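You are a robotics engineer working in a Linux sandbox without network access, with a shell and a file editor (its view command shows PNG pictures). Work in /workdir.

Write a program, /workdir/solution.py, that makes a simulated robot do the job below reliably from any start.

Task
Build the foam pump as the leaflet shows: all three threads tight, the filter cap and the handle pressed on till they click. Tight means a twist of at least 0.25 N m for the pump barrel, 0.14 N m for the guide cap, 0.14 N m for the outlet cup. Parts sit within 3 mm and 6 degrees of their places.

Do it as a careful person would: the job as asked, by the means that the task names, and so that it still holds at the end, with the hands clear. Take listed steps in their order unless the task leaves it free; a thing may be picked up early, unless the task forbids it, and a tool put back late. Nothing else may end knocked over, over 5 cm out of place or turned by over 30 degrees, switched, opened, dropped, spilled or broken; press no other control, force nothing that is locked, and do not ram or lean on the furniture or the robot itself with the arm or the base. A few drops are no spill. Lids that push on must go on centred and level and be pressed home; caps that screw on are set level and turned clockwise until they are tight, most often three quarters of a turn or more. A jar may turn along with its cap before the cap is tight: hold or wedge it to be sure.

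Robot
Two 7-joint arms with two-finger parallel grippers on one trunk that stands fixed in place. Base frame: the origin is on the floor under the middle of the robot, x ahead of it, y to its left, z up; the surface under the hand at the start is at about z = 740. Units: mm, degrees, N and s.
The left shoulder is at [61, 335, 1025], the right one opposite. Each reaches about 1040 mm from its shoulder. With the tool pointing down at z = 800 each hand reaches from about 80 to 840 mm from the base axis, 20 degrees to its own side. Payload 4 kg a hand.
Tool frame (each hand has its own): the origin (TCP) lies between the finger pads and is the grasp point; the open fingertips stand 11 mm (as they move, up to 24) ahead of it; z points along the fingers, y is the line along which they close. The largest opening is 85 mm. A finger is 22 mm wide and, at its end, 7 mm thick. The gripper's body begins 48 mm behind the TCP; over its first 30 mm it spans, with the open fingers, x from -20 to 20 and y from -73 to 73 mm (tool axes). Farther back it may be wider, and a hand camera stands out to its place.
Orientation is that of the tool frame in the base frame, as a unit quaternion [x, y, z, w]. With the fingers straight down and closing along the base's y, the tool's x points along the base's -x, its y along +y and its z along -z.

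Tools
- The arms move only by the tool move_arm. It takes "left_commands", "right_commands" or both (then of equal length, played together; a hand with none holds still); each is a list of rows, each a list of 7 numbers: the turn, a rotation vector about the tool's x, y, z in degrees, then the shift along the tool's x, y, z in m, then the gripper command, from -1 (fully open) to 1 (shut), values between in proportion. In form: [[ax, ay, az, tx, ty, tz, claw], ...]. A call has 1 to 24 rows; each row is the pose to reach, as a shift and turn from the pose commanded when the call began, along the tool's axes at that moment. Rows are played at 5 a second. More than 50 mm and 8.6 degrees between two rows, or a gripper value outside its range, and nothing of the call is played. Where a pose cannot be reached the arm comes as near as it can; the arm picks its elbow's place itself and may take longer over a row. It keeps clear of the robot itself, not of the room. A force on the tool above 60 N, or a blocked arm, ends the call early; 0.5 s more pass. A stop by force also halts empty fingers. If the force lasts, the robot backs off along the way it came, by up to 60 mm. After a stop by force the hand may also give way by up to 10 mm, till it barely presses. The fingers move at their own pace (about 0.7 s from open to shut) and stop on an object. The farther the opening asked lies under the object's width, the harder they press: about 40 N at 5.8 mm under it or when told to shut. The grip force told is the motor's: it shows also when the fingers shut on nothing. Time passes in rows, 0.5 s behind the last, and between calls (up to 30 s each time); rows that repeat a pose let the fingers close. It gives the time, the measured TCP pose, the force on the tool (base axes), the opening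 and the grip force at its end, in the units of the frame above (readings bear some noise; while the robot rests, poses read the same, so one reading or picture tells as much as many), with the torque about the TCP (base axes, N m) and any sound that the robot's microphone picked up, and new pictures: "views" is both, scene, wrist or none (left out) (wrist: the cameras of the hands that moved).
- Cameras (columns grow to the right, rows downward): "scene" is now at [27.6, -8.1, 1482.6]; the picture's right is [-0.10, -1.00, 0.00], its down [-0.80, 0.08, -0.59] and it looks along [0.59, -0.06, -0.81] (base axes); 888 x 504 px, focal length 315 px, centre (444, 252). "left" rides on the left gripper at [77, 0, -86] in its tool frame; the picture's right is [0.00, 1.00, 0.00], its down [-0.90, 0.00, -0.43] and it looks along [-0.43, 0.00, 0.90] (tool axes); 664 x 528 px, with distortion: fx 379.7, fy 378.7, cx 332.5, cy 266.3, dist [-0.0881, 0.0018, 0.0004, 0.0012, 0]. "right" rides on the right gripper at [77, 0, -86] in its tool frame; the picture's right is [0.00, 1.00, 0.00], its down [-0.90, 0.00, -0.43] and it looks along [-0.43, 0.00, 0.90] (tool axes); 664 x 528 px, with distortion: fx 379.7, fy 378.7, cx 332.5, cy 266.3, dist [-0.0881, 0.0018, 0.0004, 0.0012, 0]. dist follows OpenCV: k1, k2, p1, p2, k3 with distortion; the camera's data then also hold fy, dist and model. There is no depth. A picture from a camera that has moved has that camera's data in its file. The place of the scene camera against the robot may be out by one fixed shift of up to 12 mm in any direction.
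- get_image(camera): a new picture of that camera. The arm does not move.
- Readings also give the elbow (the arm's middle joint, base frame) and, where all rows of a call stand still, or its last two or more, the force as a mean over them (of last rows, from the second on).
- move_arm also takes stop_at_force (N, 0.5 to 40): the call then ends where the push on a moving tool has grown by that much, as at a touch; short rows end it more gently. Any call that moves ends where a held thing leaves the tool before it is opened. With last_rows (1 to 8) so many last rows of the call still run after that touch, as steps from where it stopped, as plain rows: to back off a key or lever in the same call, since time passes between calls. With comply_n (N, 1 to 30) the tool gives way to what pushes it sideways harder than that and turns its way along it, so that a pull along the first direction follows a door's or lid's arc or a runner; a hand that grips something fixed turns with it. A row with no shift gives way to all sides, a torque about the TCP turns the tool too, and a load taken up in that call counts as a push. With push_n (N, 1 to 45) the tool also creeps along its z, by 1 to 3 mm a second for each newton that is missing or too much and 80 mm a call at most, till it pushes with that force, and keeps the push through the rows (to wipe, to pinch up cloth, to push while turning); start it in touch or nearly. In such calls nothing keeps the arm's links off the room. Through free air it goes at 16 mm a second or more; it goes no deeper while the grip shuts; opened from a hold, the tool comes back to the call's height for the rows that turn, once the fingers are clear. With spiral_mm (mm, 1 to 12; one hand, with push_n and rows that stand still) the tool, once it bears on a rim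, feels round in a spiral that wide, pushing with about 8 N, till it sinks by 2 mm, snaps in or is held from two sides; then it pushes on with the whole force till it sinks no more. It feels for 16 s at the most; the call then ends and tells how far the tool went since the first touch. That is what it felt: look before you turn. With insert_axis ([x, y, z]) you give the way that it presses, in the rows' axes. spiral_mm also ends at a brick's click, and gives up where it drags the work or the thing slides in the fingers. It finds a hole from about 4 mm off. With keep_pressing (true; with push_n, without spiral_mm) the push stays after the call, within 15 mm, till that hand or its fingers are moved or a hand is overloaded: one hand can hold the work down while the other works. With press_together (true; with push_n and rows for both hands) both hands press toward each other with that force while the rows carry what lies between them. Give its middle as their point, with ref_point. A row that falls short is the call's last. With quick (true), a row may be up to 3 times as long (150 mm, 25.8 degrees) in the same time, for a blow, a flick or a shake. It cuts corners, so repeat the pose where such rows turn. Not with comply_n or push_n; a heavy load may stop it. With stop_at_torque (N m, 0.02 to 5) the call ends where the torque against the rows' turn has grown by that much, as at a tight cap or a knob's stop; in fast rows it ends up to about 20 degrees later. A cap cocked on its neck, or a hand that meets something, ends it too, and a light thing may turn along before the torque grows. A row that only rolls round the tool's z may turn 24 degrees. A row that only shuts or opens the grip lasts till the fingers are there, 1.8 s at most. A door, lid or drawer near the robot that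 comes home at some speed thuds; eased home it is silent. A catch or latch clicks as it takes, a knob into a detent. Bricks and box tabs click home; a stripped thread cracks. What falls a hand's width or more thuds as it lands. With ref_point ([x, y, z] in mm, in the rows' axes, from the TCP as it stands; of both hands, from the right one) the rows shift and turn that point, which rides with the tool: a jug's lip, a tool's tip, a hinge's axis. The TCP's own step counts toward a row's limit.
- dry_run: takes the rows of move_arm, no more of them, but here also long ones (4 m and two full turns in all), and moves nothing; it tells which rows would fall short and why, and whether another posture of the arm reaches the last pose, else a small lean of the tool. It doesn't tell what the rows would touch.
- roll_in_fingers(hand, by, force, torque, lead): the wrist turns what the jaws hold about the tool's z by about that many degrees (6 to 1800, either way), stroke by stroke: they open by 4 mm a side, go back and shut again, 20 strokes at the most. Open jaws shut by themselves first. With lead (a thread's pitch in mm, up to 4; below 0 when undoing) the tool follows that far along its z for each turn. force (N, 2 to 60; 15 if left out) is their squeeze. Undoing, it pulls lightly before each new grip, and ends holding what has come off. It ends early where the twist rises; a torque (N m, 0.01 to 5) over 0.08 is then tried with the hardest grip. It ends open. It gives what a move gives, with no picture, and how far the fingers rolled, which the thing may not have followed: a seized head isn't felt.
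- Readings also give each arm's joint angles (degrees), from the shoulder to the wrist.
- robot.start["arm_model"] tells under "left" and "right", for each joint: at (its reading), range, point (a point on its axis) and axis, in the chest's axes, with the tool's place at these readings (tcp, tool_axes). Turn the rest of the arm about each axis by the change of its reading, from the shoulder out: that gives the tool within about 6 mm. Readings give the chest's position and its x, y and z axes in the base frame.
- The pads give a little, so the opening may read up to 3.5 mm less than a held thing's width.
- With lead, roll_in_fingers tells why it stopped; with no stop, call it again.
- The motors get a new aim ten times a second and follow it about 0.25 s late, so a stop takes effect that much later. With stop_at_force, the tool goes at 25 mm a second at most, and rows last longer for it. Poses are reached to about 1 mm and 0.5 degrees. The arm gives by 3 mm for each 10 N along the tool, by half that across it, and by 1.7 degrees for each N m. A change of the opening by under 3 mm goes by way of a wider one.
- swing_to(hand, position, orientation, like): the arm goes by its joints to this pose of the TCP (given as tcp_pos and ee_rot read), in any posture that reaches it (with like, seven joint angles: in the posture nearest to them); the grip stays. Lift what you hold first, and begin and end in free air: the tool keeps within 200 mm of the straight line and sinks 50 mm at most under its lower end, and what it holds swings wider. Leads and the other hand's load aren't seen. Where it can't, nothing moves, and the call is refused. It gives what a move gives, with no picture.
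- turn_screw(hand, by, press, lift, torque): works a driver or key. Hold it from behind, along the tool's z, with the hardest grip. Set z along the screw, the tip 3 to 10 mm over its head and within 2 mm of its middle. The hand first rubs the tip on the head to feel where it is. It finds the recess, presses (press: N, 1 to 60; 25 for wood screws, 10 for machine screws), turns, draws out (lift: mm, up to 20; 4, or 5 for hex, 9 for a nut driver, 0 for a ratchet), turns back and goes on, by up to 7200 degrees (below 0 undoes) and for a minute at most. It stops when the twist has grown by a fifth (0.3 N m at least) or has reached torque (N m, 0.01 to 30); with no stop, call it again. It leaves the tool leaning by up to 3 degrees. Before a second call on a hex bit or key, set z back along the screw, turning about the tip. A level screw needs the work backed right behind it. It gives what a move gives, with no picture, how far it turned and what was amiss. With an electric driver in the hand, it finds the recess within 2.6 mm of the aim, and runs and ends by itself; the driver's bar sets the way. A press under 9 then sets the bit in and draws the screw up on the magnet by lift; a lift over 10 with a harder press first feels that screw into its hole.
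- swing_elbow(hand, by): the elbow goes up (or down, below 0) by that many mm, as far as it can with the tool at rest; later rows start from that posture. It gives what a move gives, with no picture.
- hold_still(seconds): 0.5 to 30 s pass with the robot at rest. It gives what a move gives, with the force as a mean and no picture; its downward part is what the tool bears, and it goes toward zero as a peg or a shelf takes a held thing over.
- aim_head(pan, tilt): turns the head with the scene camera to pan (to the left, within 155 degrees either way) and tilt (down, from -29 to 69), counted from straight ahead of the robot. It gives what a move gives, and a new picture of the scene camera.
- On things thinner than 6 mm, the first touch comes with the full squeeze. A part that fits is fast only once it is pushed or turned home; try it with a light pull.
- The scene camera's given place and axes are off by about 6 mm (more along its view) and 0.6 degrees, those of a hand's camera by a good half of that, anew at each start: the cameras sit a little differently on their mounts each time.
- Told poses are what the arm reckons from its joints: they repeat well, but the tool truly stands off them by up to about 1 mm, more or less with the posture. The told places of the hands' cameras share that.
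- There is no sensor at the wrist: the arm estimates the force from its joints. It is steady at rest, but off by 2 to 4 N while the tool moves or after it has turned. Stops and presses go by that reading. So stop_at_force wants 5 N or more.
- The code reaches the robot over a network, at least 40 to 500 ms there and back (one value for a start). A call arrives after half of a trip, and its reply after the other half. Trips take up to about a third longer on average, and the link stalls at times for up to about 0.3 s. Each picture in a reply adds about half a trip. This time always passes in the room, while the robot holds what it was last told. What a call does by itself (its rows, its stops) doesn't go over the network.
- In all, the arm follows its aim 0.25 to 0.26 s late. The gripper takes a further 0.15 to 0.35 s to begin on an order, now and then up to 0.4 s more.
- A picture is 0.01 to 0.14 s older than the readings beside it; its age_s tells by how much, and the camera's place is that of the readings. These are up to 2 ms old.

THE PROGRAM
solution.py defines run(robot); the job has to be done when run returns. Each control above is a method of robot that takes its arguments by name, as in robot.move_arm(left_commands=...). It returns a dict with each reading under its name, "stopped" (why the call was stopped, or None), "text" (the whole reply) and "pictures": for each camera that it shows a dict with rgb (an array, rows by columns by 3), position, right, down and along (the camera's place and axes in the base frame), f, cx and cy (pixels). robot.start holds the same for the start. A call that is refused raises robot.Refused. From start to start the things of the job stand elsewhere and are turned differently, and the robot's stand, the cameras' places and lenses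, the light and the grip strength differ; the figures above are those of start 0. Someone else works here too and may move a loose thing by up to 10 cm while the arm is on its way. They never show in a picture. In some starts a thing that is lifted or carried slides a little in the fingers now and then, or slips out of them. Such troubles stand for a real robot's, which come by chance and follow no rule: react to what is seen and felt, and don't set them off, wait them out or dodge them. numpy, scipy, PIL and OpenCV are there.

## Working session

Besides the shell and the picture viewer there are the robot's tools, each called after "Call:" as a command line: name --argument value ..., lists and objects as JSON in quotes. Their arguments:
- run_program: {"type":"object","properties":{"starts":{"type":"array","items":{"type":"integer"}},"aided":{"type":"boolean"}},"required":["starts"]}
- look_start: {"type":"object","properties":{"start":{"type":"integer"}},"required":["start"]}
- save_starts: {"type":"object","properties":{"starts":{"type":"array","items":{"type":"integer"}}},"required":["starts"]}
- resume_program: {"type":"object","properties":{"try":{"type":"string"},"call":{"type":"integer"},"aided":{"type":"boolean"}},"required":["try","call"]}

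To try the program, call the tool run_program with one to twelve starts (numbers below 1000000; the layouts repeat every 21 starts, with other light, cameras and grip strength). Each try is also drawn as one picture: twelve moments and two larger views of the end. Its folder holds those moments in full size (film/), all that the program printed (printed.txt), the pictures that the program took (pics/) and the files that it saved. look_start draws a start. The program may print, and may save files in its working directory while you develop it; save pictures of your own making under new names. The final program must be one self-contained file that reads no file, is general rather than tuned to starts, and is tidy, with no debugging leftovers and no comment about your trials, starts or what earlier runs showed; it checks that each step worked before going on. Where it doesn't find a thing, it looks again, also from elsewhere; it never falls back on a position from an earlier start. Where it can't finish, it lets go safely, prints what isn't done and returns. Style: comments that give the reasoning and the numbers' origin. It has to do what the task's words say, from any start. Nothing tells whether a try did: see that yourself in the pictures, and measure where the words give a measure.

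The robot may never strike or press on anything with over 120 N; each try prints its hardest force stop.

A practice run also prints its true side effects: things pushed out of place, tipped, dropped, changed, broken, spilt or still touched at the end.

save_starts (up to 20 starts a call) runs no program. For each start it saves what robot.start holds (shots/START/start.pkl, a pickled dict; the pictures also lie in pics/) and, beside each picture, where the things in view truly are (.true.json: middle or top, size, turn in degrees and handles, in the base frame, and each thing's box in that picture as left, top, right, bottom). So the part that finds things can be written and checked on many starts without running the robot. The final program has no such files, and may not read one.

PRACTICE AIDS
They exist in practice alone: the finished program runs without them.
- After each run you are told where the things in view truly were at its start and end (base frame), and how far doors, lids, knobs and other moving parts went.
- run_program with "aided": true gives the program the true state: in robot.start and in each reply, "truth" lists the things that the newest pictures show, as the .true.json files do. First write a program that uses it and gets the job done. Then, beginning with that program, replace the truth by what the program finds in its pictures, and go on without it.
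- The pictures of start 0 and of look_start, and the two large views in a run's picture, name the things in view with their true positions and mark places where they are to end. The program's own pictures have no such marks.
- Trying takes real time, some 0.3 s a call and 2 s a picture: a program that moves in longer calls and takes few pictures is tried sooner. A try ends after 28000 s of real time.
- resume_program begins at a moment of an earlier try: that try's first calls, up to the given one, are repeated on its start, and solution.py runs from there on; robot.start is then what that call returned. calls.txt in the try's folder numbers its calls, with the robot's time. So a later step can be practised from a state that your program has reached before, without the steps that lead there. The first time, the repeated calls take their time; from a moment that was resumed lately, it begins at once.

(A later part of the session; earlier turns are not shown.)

View /tmp/m.png

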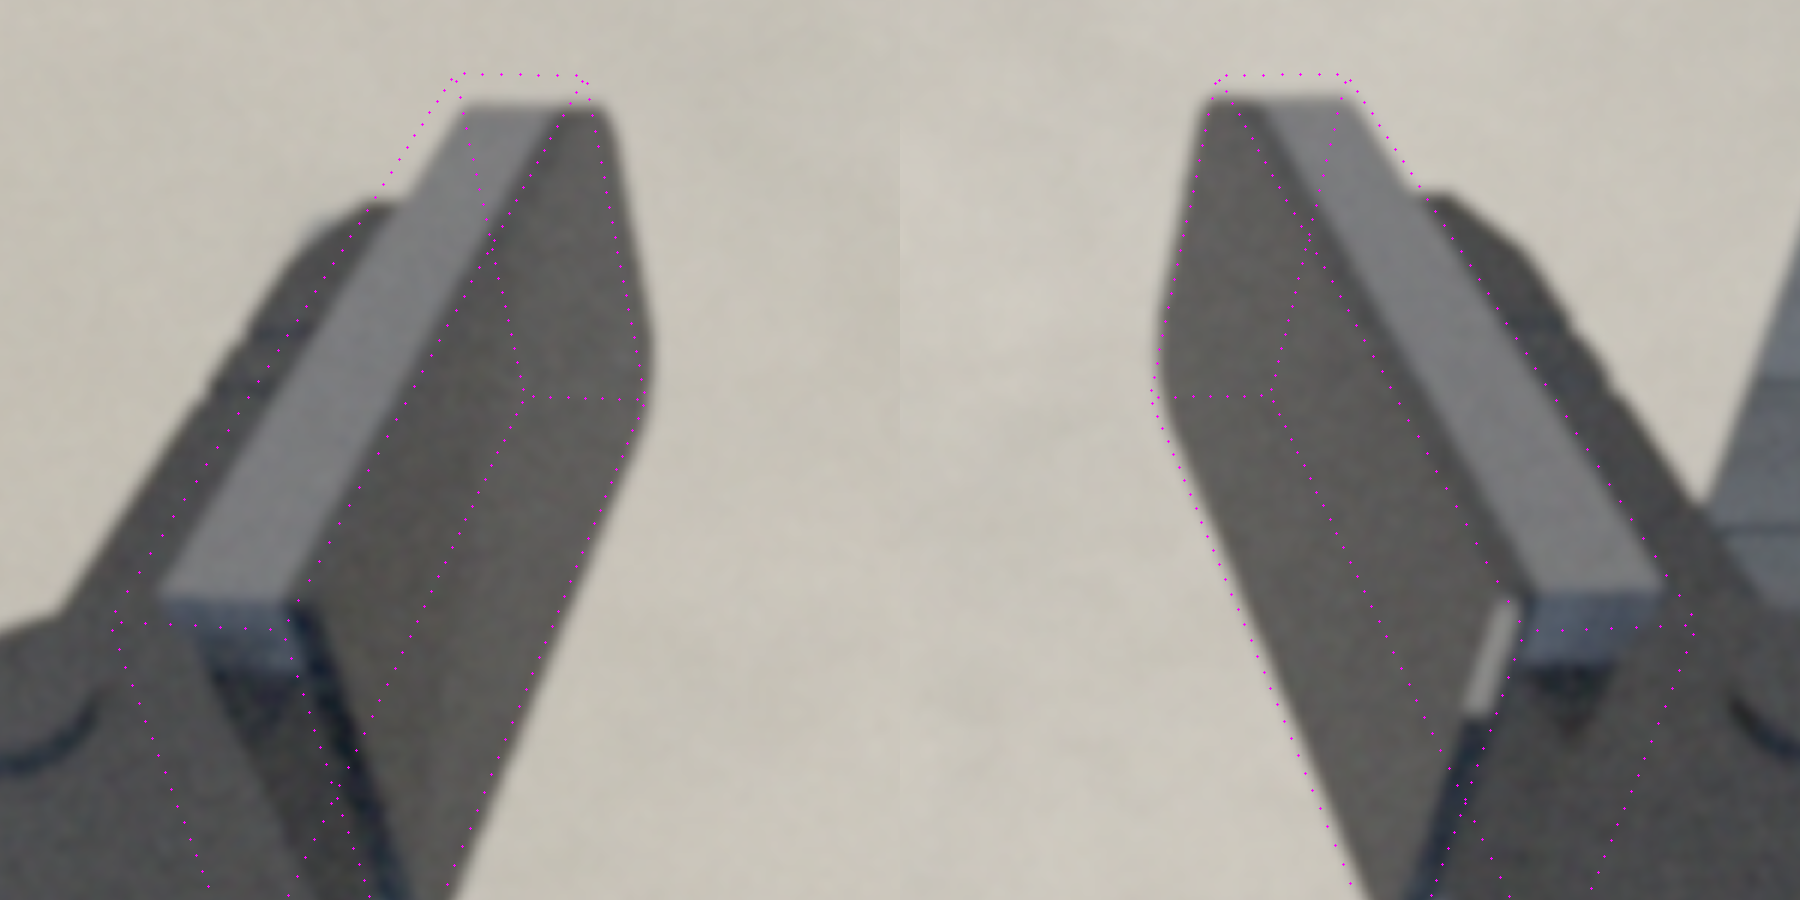

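```bash
cd /workdir; ls -la . dev runs shots | head -120; cat dev/p1_shapes.py
```

```text
.:
total 36
drwxr-xr-x  7 agent agent 4096 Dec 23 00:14 .
drwxr-xr-x 22 root  root  4096 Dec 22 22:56 ..
drwxr-xr-x  2 agent agent 4096 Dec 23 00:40 dev
drwxr-xr-x  2 agent agent 4096 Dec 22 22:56 pics
drwxr-xr-x  5 agent agent 4096 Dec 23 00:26 runs
drwxr-xr-x 23 agent agent 4096 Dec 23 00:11 shots
-rw-r--r--  1 agent agent 6239 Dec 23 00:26 solution.py
drwxr-xr-x  3 agent agent 4096 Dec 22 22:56 start0

dev:
total 96
drwxr-xr-x 2 agent agent 4096 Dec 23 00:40 .
drwxr-xr-x 7 agent agent 4096 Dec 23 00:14 ..
-rw-r--r-- 1 agent agent  392 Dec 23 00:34 cal6L.npy
-rw-r--r-- 1 agent agent  544 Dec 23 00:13 e1.py
-rw-r--r-- 1 agent agent 2087 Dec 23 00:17 e2.py
-rw-r--r-- 1 agent agent 2917 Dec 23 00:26 e3.py
-rw-r--r-- 1 agent agent  785 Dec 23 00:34 g1.py
-rw-r--r-- 1 agent agent 1979 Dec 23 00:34 g2.py
-rw-r--r-- 1 agent agent 1611 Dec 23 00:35 g3.py
-rw-r--r-- 1 agent agent 2271 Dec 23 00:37 g4.py
-rw-r--r-- 1 agent agent 1620 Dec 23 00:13 lib0.py
-rw-r--r-- 1 agent agent 3322 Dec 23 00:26 lib1.py
-rw-r--r-- 1 agent agent  609 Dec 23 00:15 mont.py
-rw-r--r-- 1 agent agent 9065 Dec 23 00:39 p1_shapes.py
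-rw-r--r-- 1 agent agent 2997 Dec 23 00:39 p2_parts.py
-rw-r--r-- 1 agent agent 8012 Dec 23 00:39 p3_vision.py
-rw-r--r-- 1 agent agent  728 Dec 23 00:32 shots.py
-rw-r--r-- 1 agent agent 1216 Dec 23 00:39 t1.py
-rw-r--r-- 1 agent agent 1111 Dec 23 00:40 t2.py
-rw-r--r-- 1 agent agent 1029 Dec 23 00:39 t_common.py
-rw-r--r-- 1 agent agent 3127 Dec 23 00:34 v0.py

runs:
total 20
drwxr-xr-x 5 agent agent 4096 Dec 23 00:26 .
drwxr-xr-x 7 agent agent 4096 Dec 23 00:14 ..
drwxr-xr-x 4 agent agent 4096 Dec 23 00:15 003_start0
drwxr-xr-x 4 agent agent 4096 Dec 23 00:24 004_start0
drwxr-xr-x 4 agent agent 4096 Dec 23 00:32 005_start6

shots:
total 92
drwxr-xr-x 23 agent agent 4096 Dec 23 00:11 .
drwxr-xr-x  7 agent agent 4096 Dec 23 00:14 ..
drwxr-xr-x  3 agent agent 4096 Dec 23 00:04 0
drwxr-xr-x  3 agent agent 4096 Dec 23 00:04 1
drwxr-xr-x  3 agent agent 4096 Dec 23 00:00 10
drwxr-xr-x  3 agent agent 4096 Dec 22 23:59 11
drwxr-xr-x  3 agent agent 4096 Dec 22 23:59 12
drwxr-xr-x  3 agent agent 4096 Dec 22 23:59 13
drwxr-xr-x  3 agent agent 4096 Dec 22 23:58 14
drwxr-xr-x  3 agent agent 4096 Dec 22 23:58 15
drwxr-xr-x  3 agent agent 4096 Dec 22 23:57 16
drwxr-xr-x  3 agent agent 4096 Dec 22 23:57 17
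drwxr-xr-x  3 agent agent 4096 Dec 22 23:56 18
drwxr-xr-x  3 agent agent 4096 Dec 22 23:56 19
drwxr-xr-x  3 agent agent 4096 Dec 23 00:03 2
drwxr-xr-x  3 agent agent 4096 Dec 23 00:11 20
drwxr-xr-x  3 agent agent 4096 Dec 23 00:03 3
drwxr-xr-x  3 agent agent 4096 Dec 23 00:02 4
drwxr-xr-x  3 agent agent 4096 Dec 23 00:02 5
drwxr-xr-x  3 agent agent 4096 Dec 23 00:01 6
drwxr-xr-x  3 agent agent 4096 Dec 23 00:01 7
drwxr-xr-x  3 agent agent 4096 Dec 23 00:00 8
drwxr-xr-x  3 agent agent 4096 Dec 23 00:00 9
"""Build the foam pump in the order of its leaflet.

Every part is a turned shape, so it is found by its colour and then placed to a fraction of a
millimetre by laying its outline on the edges of a hand camera's picture. Each part is looked at
just before it is gripped, again in the fingers together with its seat, and once more when it is
in place. Units are mm, degrees and N; poses are 4 x 4 matrices in the base frame.
"""
import itertools

import cv2
import numpy as np
from scipy.ndimage import maximum_filter, maximum_filter1d
from scipy.spatial.transform import Rotation


class Trouble(Exception):
    """A step did not work; it may be tried again after a new look."""


# ------------------------------------------------------------------------------------- poses

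UP = np.array([0.0, 0.0, 1.0])
FINGERS_DOWN = np.diag([-1.0, 1.0, -1.0])


def pose(position=(0, 0, 0), rotation=np.eye(3)):
    matrix = np.eye(4)
    matrix[:3, :3], matrix[:3, 3] = rotation, position
    return matrix


def turn(yaw, tilt=0.0, lean=0.0):
    return Rotation.from_euler("ZYX", [yaw, tilt, lean], degrees=True).as_matrix()


def attitude(yaw, tilt=0.0, lean=0.0):
    """Tool axes. At yaw 0 the camera is on the robot's side; a tilt above 0 lifts the camera."""
    return turn(yaw, tilt, lean) @ FINGERS_DOWN


def nudge(six):
    """The pose made of a shift and a rotation vector."""
    return pose(six[:3], cv2.Rodrigues(np.radians(np.asarray(six[3:], float)))[0])


def shifted(matrix, by):
    return pose(matrix[:3, 3] + by, matrix[:3, :3])


def inverse(matrix):
    return pose(-matrix[:3, :3].T @ matrix[:3, 3], matrix[:3, :3].T)


def carry(matrix, points):
    return points @ matrix[:3, :3].T + matrix[:3, 3]


def length(vectors):
    return np.linalg.norm(vectors, axis=-1)


def unit(vectors):
    return vectors / (length(vectors)[..., None] + 1e-9)


def slant(matrix):
    """The angle between a thing's axis and the vertical."""
    return np.degrees(np.arccos(np.clip(matrix[2, 2], -1, 1)))


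def steps(reach, step):
    count = int(round(reach / step))
    return np.arange(-count, count + 1) * float(step)


# ------------------------------------------------------------------------------------ shapes

class Turned:
    """A body of revolution about z, given by the corners (radius, height) of its section."""
    CELL = 0.2

    def __init__(self, *section):
        self.section = np.array(section, float)
        self.radius, self.height = self.section.max(axis=0)
        # The section as a bitmap, a little shrunk so that a surface does not hide itself.
        cells = np.zeros((int(self.height / self.CELL) + 9, int(self.radius / self.CELL) + 9), np.uint8)
        cv2.fillPoly(cells, [np.round(self.section / self.CELL).astype(np.int32) + (0, 4)], 1)
        self.cells = cv2.erode(cells, np.ones((3, 3), np.uint8)).astype(bool)
        self.sides = list(zip(self.section, np.roll(self.section, -1, axis=0)))

    @staticmethod
    def circle(radius, height, spacing):
        angle = np.linspace(0, 2 * np.pi, max(8, int(2 * np.pi * radius / spacing)), endpoint=False)
        cos, sin = np.cos(angle), np.sin(angle)
        return np.c_[radius * cos, radius * sin, height + 0 * cos], np.c_[-sin, cos, 0 * cos]

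    def edges(self, eye, spacing):
        """Points and directions of the rims, and of the lines where the walls turn out of sight."""
        found = [self.circle(r, z, spacing) for r, z in self.section if r > 0]
        for (r0, z0), (r1, z1) in self.sides:
            if abs(z1 - z0) < 2 * spacing or min(r0, r1) == 0:
                continue
            cosine = (r0 + (r1 - r0) / (z1 - z0) * (eye[2] - z0)) / (np.hypot(*eye[:2]) + 1e-6)
            for sign in (-1, 1) if abs(cosine) < 1 else ():
                angle = np.arctan2(eye[1], eye[0]) + sign * np.arccos(cosine)
                a, b = (np.array([r * np.cos(angle), r * np.sin(angle), z]) for r, z in ((r0, z0), (r1, z1)))
                found.append(line(a, b, spacing))
        return tuple(np.vstack(column) for column in zip(*found))

    def skin(self, spacing):
        """Points spread over the surface."""
        rings = [line(np.r_[a, 0], np.r_[b, 0], spacing)[0] for a, b in self.sides if max(a[0], b[0]) > 0]
        return np.vstack([self.circle(r, z, spacing)[0] for r, z, _ in np.vstack(rings)])

    def hides(self, points, eye):
        """Which points the body hides from the eye, by stepping along each line of sight."""
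        sight = unit(eye - points)
        middle, reach = UP * self.height / 2, np.hypot(self.radius, self.height / 2)
        nearest = ((middle - points) * sight).sum(axis=1)
        near = (length(points + nearest[:, None] * sight - middle) < reach) & (nearest > -reach)
        along = np.maximum(nearest[near] - reach, 0.7)[:, None] + np.arange(0, 2 * reach, 0.9)
        walk = points[near, None] + along[..., None] * sight[near, None]
        rows = np.clip(walk[..., 2] / self.CELL + 4.5, 0, len(self.cells) - 1).astype(int)
        columns = np.minimum(np.hypot(walk[..., 0], walk[..., 1]) / self.CELL + 0.5, self.cells.shape[1] - 1)
        hidden = np.zeros(len(points), bool)
        hidden[near] = self.cells[rows, columns.astype(int)].any(axis=1)
        return hidden

    def gap(self, points):
        """Distance of the points from the enclosing cylinder, below 0 inside."""
        out = np.c_[np.hypot(points[:, 0], points[:, 1]) - self.radius,
                    np.abs(points[:, 2] - self.height / 2) - self.height / 2]
        return length(np.maximum(out, 0)) + np.minimum(out.max(axis=1), 0)


class Ball(Turned):
    def __init__(self, radius):
        angle = np.linspace(0, np.pi, 13)
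        super().__init__(*zip(np.round(radius * np.sin(angle), 3), radius - radius * np.cos(angle)))

    def edges(self, eye, spacing):
        sight = unit(eye - UP * self.radius)
        across = unit(np.cross(sight, [0.6, 0.8, 0.0]))
        axes = np.array([across, np.cross(sight, across), sight])
        points, directions = self.circle(self.radius, 0, spacing / 2)
        return points @ axes + UP * self.radius, directions @ axes


class Block:
    """A box between two corners."""

    def __init__(self, low, high):
        self.low, self.high = np.minimum(low, high).astype(float), np.maximum(low, high).astype(float)

    def edges(self, eye, spacing):
        """The border of the top face."""
        (x0, y0, _), (x1, y1, z) = self.low, self.high
        corners = np.array([[x0, y0, z], [x1, y0, z], [x1, y1, z], [x0, y1, z]])
        found = [line(a, b, 2 * spacing) for a, b in zip(corners, np.roll(corners, -1, axis=0))]
        return tuple(np.vstack(column) for column in zip(*found))

    def skin(self, spacing):
        ticks = [np.linspace(a, b, 2 + int((b - a) / spacing)) for a, b in zip(self.low, self.high)]
        grid = np.stack(np.meshgrid(*ticks), axis=-1).reshape(-1, 3)
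        return grid[((grid == self.low) | (grid == self.high)).any(axis=1)]

    def hides(self, points, eye):
        sight = unit(eye - points) + 1e-9
        a, b = (self.low + 0.2 - points) / sight, (self.high - 0.2 - points) / sight
        enter = np.maximum(np.minimum(a, b).max(axis=1), 0.7)
        return enter < np.minimum(np.maximum(a, b).min(axis=1), length(eye - points))

    def gap(self, points):
        out = np.maximum(self.low - points, points - self.high)
        return length(np.maximum(out, 0)) + np.minimum(out.max(axis=1), 0)


def line(a, b, spacing):
    count = max(1, int(length(b - a) / spacing))
    return a + (np.arange(count)[:, None] + 0.5) / count * (b - a), np.tile(unit(b - a), (count, 1))


# A "solid" is a list of (shape, pose) pairs.

def placed(solid, matrix):
    return [(shape, matrix @ local) for shape, local in solid]


def gap(solid, points):
    """The least distance between the points and the solid."""
    return min((shape.gap(carry(inverse(at), points)).min() for shape, at in solid), default=np.inf)


def finger_tip(opening):
    """How far the fingertips stand ahead of the TCP: 11 mm when open, and they swing forward on
    links of 57.5 mm to 24 mm when shut."""
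    return np.sqrt(57.5 ** 2 - (opening / 2 - 5.5) ** 2) - 33


def hand_solid(opening, whole=False):
    """The fingers in the tool frame; if whole, also the body, the wrist and the camera.
    Sizes are those of the robot's description, filled in from side views of the hand."""
    y, tip = opening / 2, finger_tip(opening)
    blocks = [Block((-20, -40, -80), (20, 40, -48))]
    for s in (-1, 1):
        blocks += [Block((-11, s * y, tip - 38), (11, s * (y + 7.5), tip)),
                   Block((-7.5, s * (y + 7), tip - 38), (7.5, s * (y + 15), tip - 6)),
                   Block((-19, s * y, -60), (19, s * (y + 30), tip - 38)),
                   Block((-19, s * 20, -80), (19, s * 73, -40))]
    if whole:
        blocks += [Block((-42, -42, -330), (42, 42, -70)), Block((-62, -22, -135), (0, 22, -85)),
                   Block((58, -20, -120), (100, 20, -74)), Block((0, -50, -195), (75, 50, -145))]
    return [(block, pose()) for block in blocks]
```

```bash
cd /workdir; cat dev/p2_parts.py; cat dev/p3_vision.py; cat dev/t_common.py
```

```text
# ---------------------------------------------------------------------------------- the pump

class Kind:
    """A kind of part. Its section is measured from close pictures, its foot at height 0.

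    width and tips: the diameter that the fingers grip, and how far over the foot their tips stand.
    face: inner radius, outer radius and height of the coloured ring that shows from above.
    """

    def __init__(self, name, colour, width, tips, face, shape, either_way=False):
        self.name, self.colour, self.width, self.tips, self.face = name, colour, width, tips, face
        self.shape, self.either_way = shape, either_way
        self.solid = [(shape, pose())]


MARBLE = Kind("marble", "blue", 16, 3.5, (0, 8, 8), Ball(8), either_way=True)
CAGE = Kind("valve cage", "white", 24, 8.5, (3, 12, 19.4), Turned(
    (9.5, 0), (11.5, 0), (12, 0.6), (12, 19.4), (2.8, 19.4), (2.8, 17), (9, 17)))
FILTER = Kind("air filter", "grey", 30, 13, (0, 15, 26), Turned(
    (0, 0), (14, 0), (15, 1), (15, 25), (14, 26), (0, 26)), either_way=True)
SEAL = Kind("barrel seal", "black", 57, -1, (22.5, 28.5, 5), Turned(
    (22.5, 0), (28.5, 0), (28.5, 5), (22.5, 5)), either_way=True)
FILTER_CAP = Kind("filter cap", "green", 45, 10, (0, 22.5, 30), Turned(
    (19.8, 0), (22.5, 0), (22.5, 28.5), (21, 30), (0, 30), (0, 27), (19.8, 27)))
CUP = Kind("outlet cup", "blue", 36.6, 31, (0, 18.3, 47), Turned(
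    (17.5, 0), (20.6, 0), (20.6, 27), (18.3, 31), (18.3, 47), (14.8, 47), (14.8, 30), (4.5, 30),
    (4.5, 27), (17.5, 27)))
BARREL = Kind("pump barrel", "red", 50.6, 75, (0, 25.3, 105), Turned(
    (23, 0), (27.7, 0), (27.7, 15), (25.3, 18), (25.3, 104.5), (22.5, 105)))
PISTON = Kind("piston", "black", 12, 95, (6, 21.5, 12), Turned(
    (0, 0), (21.5, 0), (21.5, 12), (6, 12), (6, 124), (5.2, 125), (0, 125)))
GUIDE_CAP = Kind("guide cap", "yellow", 58.2, 3, (7, 29, 16), Turned(
    (26, 0), (29, 0), (29, 16), (10.5, 16), (10.5, 21), (9.5, 22), (6.6, 22), (6.6, 13), (26, 13)))
BUFFER = Kind("rubber buffer", "orange", 27.5, 2.5, (7, 13.7, 10.5), Turned(
    (6.7, 0), (13.7, 0), (13.7, 9.5), (12.7, 10.5), (8, 10.5), (6.7, 9.2)), either_way=True)
HANDLE = Kind("pump handle", "white", 48, 10, (0, 23, 26), Turned(
    (6.5, 0), (12, 0), (12.5, 8), (24, 13), (24, 22.5), (20.5, 27), (0, 27), (0, 20), (6.5, 20)))

# The base: a plate with its three stations along x, seen from the robot AIR IN on the left.
PLATE_TOP = 14
INLET, MIDDLE, OUTLET = -78, 0, 78
PLATE = Block((-115, -55, 0), (115, 55, PLATE_TOP))
STATIONS = {
    INLET: Turned((15.7, 14), (19.2, 14), (19.2, 32), (15.7, 32)),
    MIDDLE: Turned((0, 14), (30.1, 14), (30.1, 26), (21.7, 26), (20.6, 44), (12.8, 42), (12.8, 37.6),
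                   (5.35, 37.6), (5.35, 32), (0, 32)),
    OUTLET: Turned((0, 14), (22.2, 14), (22.2, 32), (16.7, 32), (15.5, 45), (12.8, 43), (12.8, 38.6),
                   (5.35, 38.6), (5.35, 33), (0, 33))}
BASE = [(PLATE, pose())] + [(shape, pose((x, 0, 0))) for x, shape in STATIONS.items()]


# ---------------------------------------------------------------------------------- pictures

def told_pose(picture):
    u, _, vt = np.linalg.svd(np.array([picture["right"], picture["down"], picture["along"]]).T)
    return pose(picture["position"], u @ vt)


class View:
    """One picture with its camera. own: what rides with the camera and hides things (the fingers)."""

    def __init__(self, picture, correction, own):
        self.told, self.own = told_pose(picture), own
        self.correct(correction)
        self.focal = np.array([picture["f"], picture.get("fy", picture["f"])])
        self.centre = np.array([picture["cx"], picture["cy"]])
        self.dist = np.array(picture.get("dist", np.zeros(5)), float)
        self.size = np.array(picture["rgb"].shape[1::-1])
        self.rgb = cv2.GaussianBlur(picture["rgb"].astype(np.float32), (0, 0), 0.7)
        self.slopes = {}

    def correct(self, correction):
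        self.pose = self.told @ correction
        self.eye = self.pose[:3, 3]

    def project(self, points):
        local = (points - self.eye) @ self.pose[:3, :3]
        depth = np.maximum(local[..., 2], 1.0)
        # Beyond 1.3 the lens polynomial would fold points back into the picture.
        x, y = np.clip(local[..., 0] / depth, -1.6, 1.6), np.clip(local[..., 1] / depth, -1.3, 1.3)
        k1, k2, p1, p2, k3 = self.dist
        rr = x * x + y * y
        scale = 1 + rr * (k1 + rr * (k2 + rr * k3))
        bent = [x * scale + 2 * p1 * x * y + p2 * (rr + 2 * x * x), y * scale + p1 * (rr + 2 * y * y) + 2 * p2 * x * y]
        return np.stack(bent, axis=-1) * self.focal + self.centre

    def normals(self, points, directions):
        along = unit(self.project(points + 0.1 * directions) - self.project(points))
        return np.stack([along[..., 1], -along[..., 0]], axis=-1)

    def pixel_size(self, point):
        return length(point - self.eye) / self.focal[0]

    def sees(self, points, solid=()):
        pixels = self.project(points)
        seen = ((pixels > 3) & (pixels < self.size - 4)).all(axis=1)
        for shape, at in list(solid) + self.own:
            back = inverse(at)
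            seen[seen] = ~shape.hides(carry(back, points[seen]), carry(back, self.eye))
        return seen

    def outline(self, solid, others=(), spacing=2.5):
        """The visible edge points of a solid and their directions; spacing is in pixels."""
        points, directions = [], []
        for shape, at in solid:
            local, along = shape.edges(carry(inverse(at), self.eye), spacing * self.pixel_size(at[:3, 3]))
            points.append(carry(at, local))
            directions.append(along @ at[:3, :3].T)
        points, directions = np.vstack(points), np.vstack(directions)
        seen = self.sees(points, list(solid) + list(others))
        return points[seen], directions[seen]

    def edge(self, pixels, normals, blur=0):
        """Strength of an edge with these normals: the colour's slope across it less that along it,
        relative to the brightness there, so that an edge counts alike in sun and shade."""
        if blur not in self.slopes:
            rgb = cv2.GaussianBlur(self.rgb, (0, 0), blur) if blur else self.rgb
            level = cv2.GaussianBlur(rgb.mean(axis=2), (0, 0), 2 + blur)[..., None] + 25
            self.slopes[blur] = [cv2.Sobel(rgb, cv2.CV_32F, *order) * (1 + blur / 2) / (8 * level)
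                                 for order in ((1, 0), (0, 1))]
        gx, gy = (sample(slope, pixels) for slope in self.slopes[blur])
        nx, ny = normals[..., :1], normals[..., 1:]
        return np.maximum(length(gx * nx + gy * ny) - length(gx * ny - gy * nx), 0)

    def match(self, points, directions, width):
        """For each point the clearest edge within some widths (pixels) along its normal."""
        pixels, normals = self.project(points), self.normals(points, directions)
        offsets = steps(3 * width, 0.5)
        edge = self.edge(pixels[:, None] + offsets[:, None] * normals[:, None], normals[:, None])
        before, here, after = edge[:, :-2], edge[:, 1:-1], edge[:, 2:]
        peak = here * (here > before) * (here >= after)
        best = (peak / (peak + 0.03) * np.exp(-0.5 * (offsets[1:-1] / width) ** 2)).argmax(axis=1)
        at = np.arange(len(points)), best
        bend = np.minimum(before[at] - 2 * here[at] + after[at], -1e-9)
        offset = offsets[best + 1] + np.clip(0.25 * (before[at] - after[at]) / bend, -0.5, 0.5)
        # Grain gives slopes of about 0.005; twice that is taken for an edge.
        weight = np.where(peak[at] > 0.01, peak[at] / (peak[at] + 0.02), 0)
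        return pixels + offset[:, None] * normals, normals, weight


def sample(image, pixels):
    flat = pixels.reshape(-1, 2).astype(np.float32)
    padded = np.vstack([flat, np.zeros((1024 - len(flat) % 1024, 2), np.float32)]).reshape(-1, 1024, 2)
    values = cv2.remap(image, padded, None, cv2.INTER_LINEAR)
    return values.reshape(-1, *image.shape[2:])[:len(flat)].reshape(pixels.shape[:-1] + image.shape[2:])


def solve(misfit, start, spread, weight, width):
    """Robust least squares: misfit(x) is in pixels, and x is drawn to 0 with the given spread."""
    x, free = np.array(start, float), np.flatnonzero(spread)
    prior = 1 / np.asarray(spread, float)[free] ** 2
    error = misfit(x)
    slope = np.array([(misfit(x + 0.01 * np.eye(len(x))[i]) - error) / 0.01 for i in free]).T
    for _ in range(4):
        trust = weight / (1 + (error / (0.6 * width)) ** 2)
        step = -np.linalg.solve(slope.T @ (trust[:, None] * slope) + np.diag(prior),
                                slope.T @ (trust * error) + prior * x[free])
        x[free] += step
        error = error + slope @ step
    return x, error


def refine(views, solid, frame, spread, others=(), widths=(2.0, 1.4, 1.0)):
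    """Lay a solid (given in frame) on the pictures' edges by moving the frame along and about its
    own axes, as far as spread allows. Returns the frame and the share of the outline that fits."""
    x = np.zeros(6)
    for width in widths:
        now, seen = frame @ nudge(x), []
        for view in views:
            points, directions = view.outline(placed(solid, now), others)
            if len(points) >= 12:
                seen.append((view, carry(inverse(now), points), *view.match(points, directions, width)))
        if not seen:
            return frame, 0.0

        def misfit(trial):
            return np.concatenate([((view.project(carry(frame @ nudge(trial), points)) - pixels) * normals).sum(axis=1)
                                   for view, points, pixels, normals, _ in seen])

        weight = np.concatenate([entry[-1] for entry in seen])
        x, error = solve(misfit, x, spread, weight, width)
    return frame @ nudge(x), float(np.mean((weight > 0) & (np.abs(error) < 0.9)))


def search(views, solid, frame, shifts, others=(), blur=0):
    """How well the outline meets edges (0 to 1) for each shift of the frame, in base axes."""
    total, count = np.zeros(len(shifts)), 0
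    for view in views:
        points, directions = view.outline(placed(solid, frame), others, spacing=4 + blur)
        if len(points) >= 8:
            edge = view.edge(view.project(points + shifts[:, None]), view.normals(points, directions), blur)
            total += (edge / (edge + 0.04)).sum(axis=1)
            count += len(points)
    return total / max(count, 20)


def grid(reach, step, first=(1, 0, 0), second=(0, 1, 0)):
    a, b = np.meshgrid(steps(reach, step), steps(reach, step))
    near = np.hypot(a, b) <= reach + step / 2
    return a[near][:, None] * np.array(first, float) + b[near][:, None] * np.array(second, float)


def best_frame(views, solid, frames, shifts, others=(), blur=0):
    """The best of the frames at its best shift, and its score."""
    scores = np.array([search(views, solid, frame, shifts, others, blur) for frame in frames])
    i, j = np.unravel_index(scores.argmax(), scores.shape)
    return shifted(frames[i], shifts[j]), scores[i, j]
import pickle,glob,json,sys,time,os
for f in sorted(glob.glob('/workdir/dev/p[0-9]_*.py')): exec(compile(open(f).read(),f,'exec'))
np.set_printoptions(suppress=True,precision=2,linewidth=200)
def overlay(view,solid,others=(),size=300,label='',pad=12,scale=None):
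    P,D=view.outline(solid,others,spacing=3)
    if len(P)==0: return np.zeros((size,size,3),np.uint8)
    uv=view.project(P);c=(uv.min(0)+uv.max(0))/2;h=(uv.max(0)-uv.min(0)).max()/2+pad;s=size/(2*h)
    M=np.array([[s,0,size/2-s*c[0]],[0,s,size/2-s*c[1]]])
    im=cv2.warpAffine((255*(view.rgb/255)**.75).astype(np.uint8),M,(size,size),flags=cv2.INTER_CUBIC)
    for p in (uv-c)*s+size/2: cv2.circle(im,(int(p[0]*8),int(p[1]*8)),5,(255,0,255),-1,cv2.LINE_AA,3)
    im=np.ascontiguousarray(im[::-1,::-1]);cv2.putText(im,label,(3,14),0,.45,(255,255,0));return im
def sheet(ims,cols,out='/tmp/m.png'):
    ims=list(ims)
    while len(ims)%cols: ims.append(ims[0]*0)
    cv2.imwrite(out,np.vstack([np.hstack(ims[i:i+cols]) for i in range(0,len(ims),cols)])[...,::-1])
```

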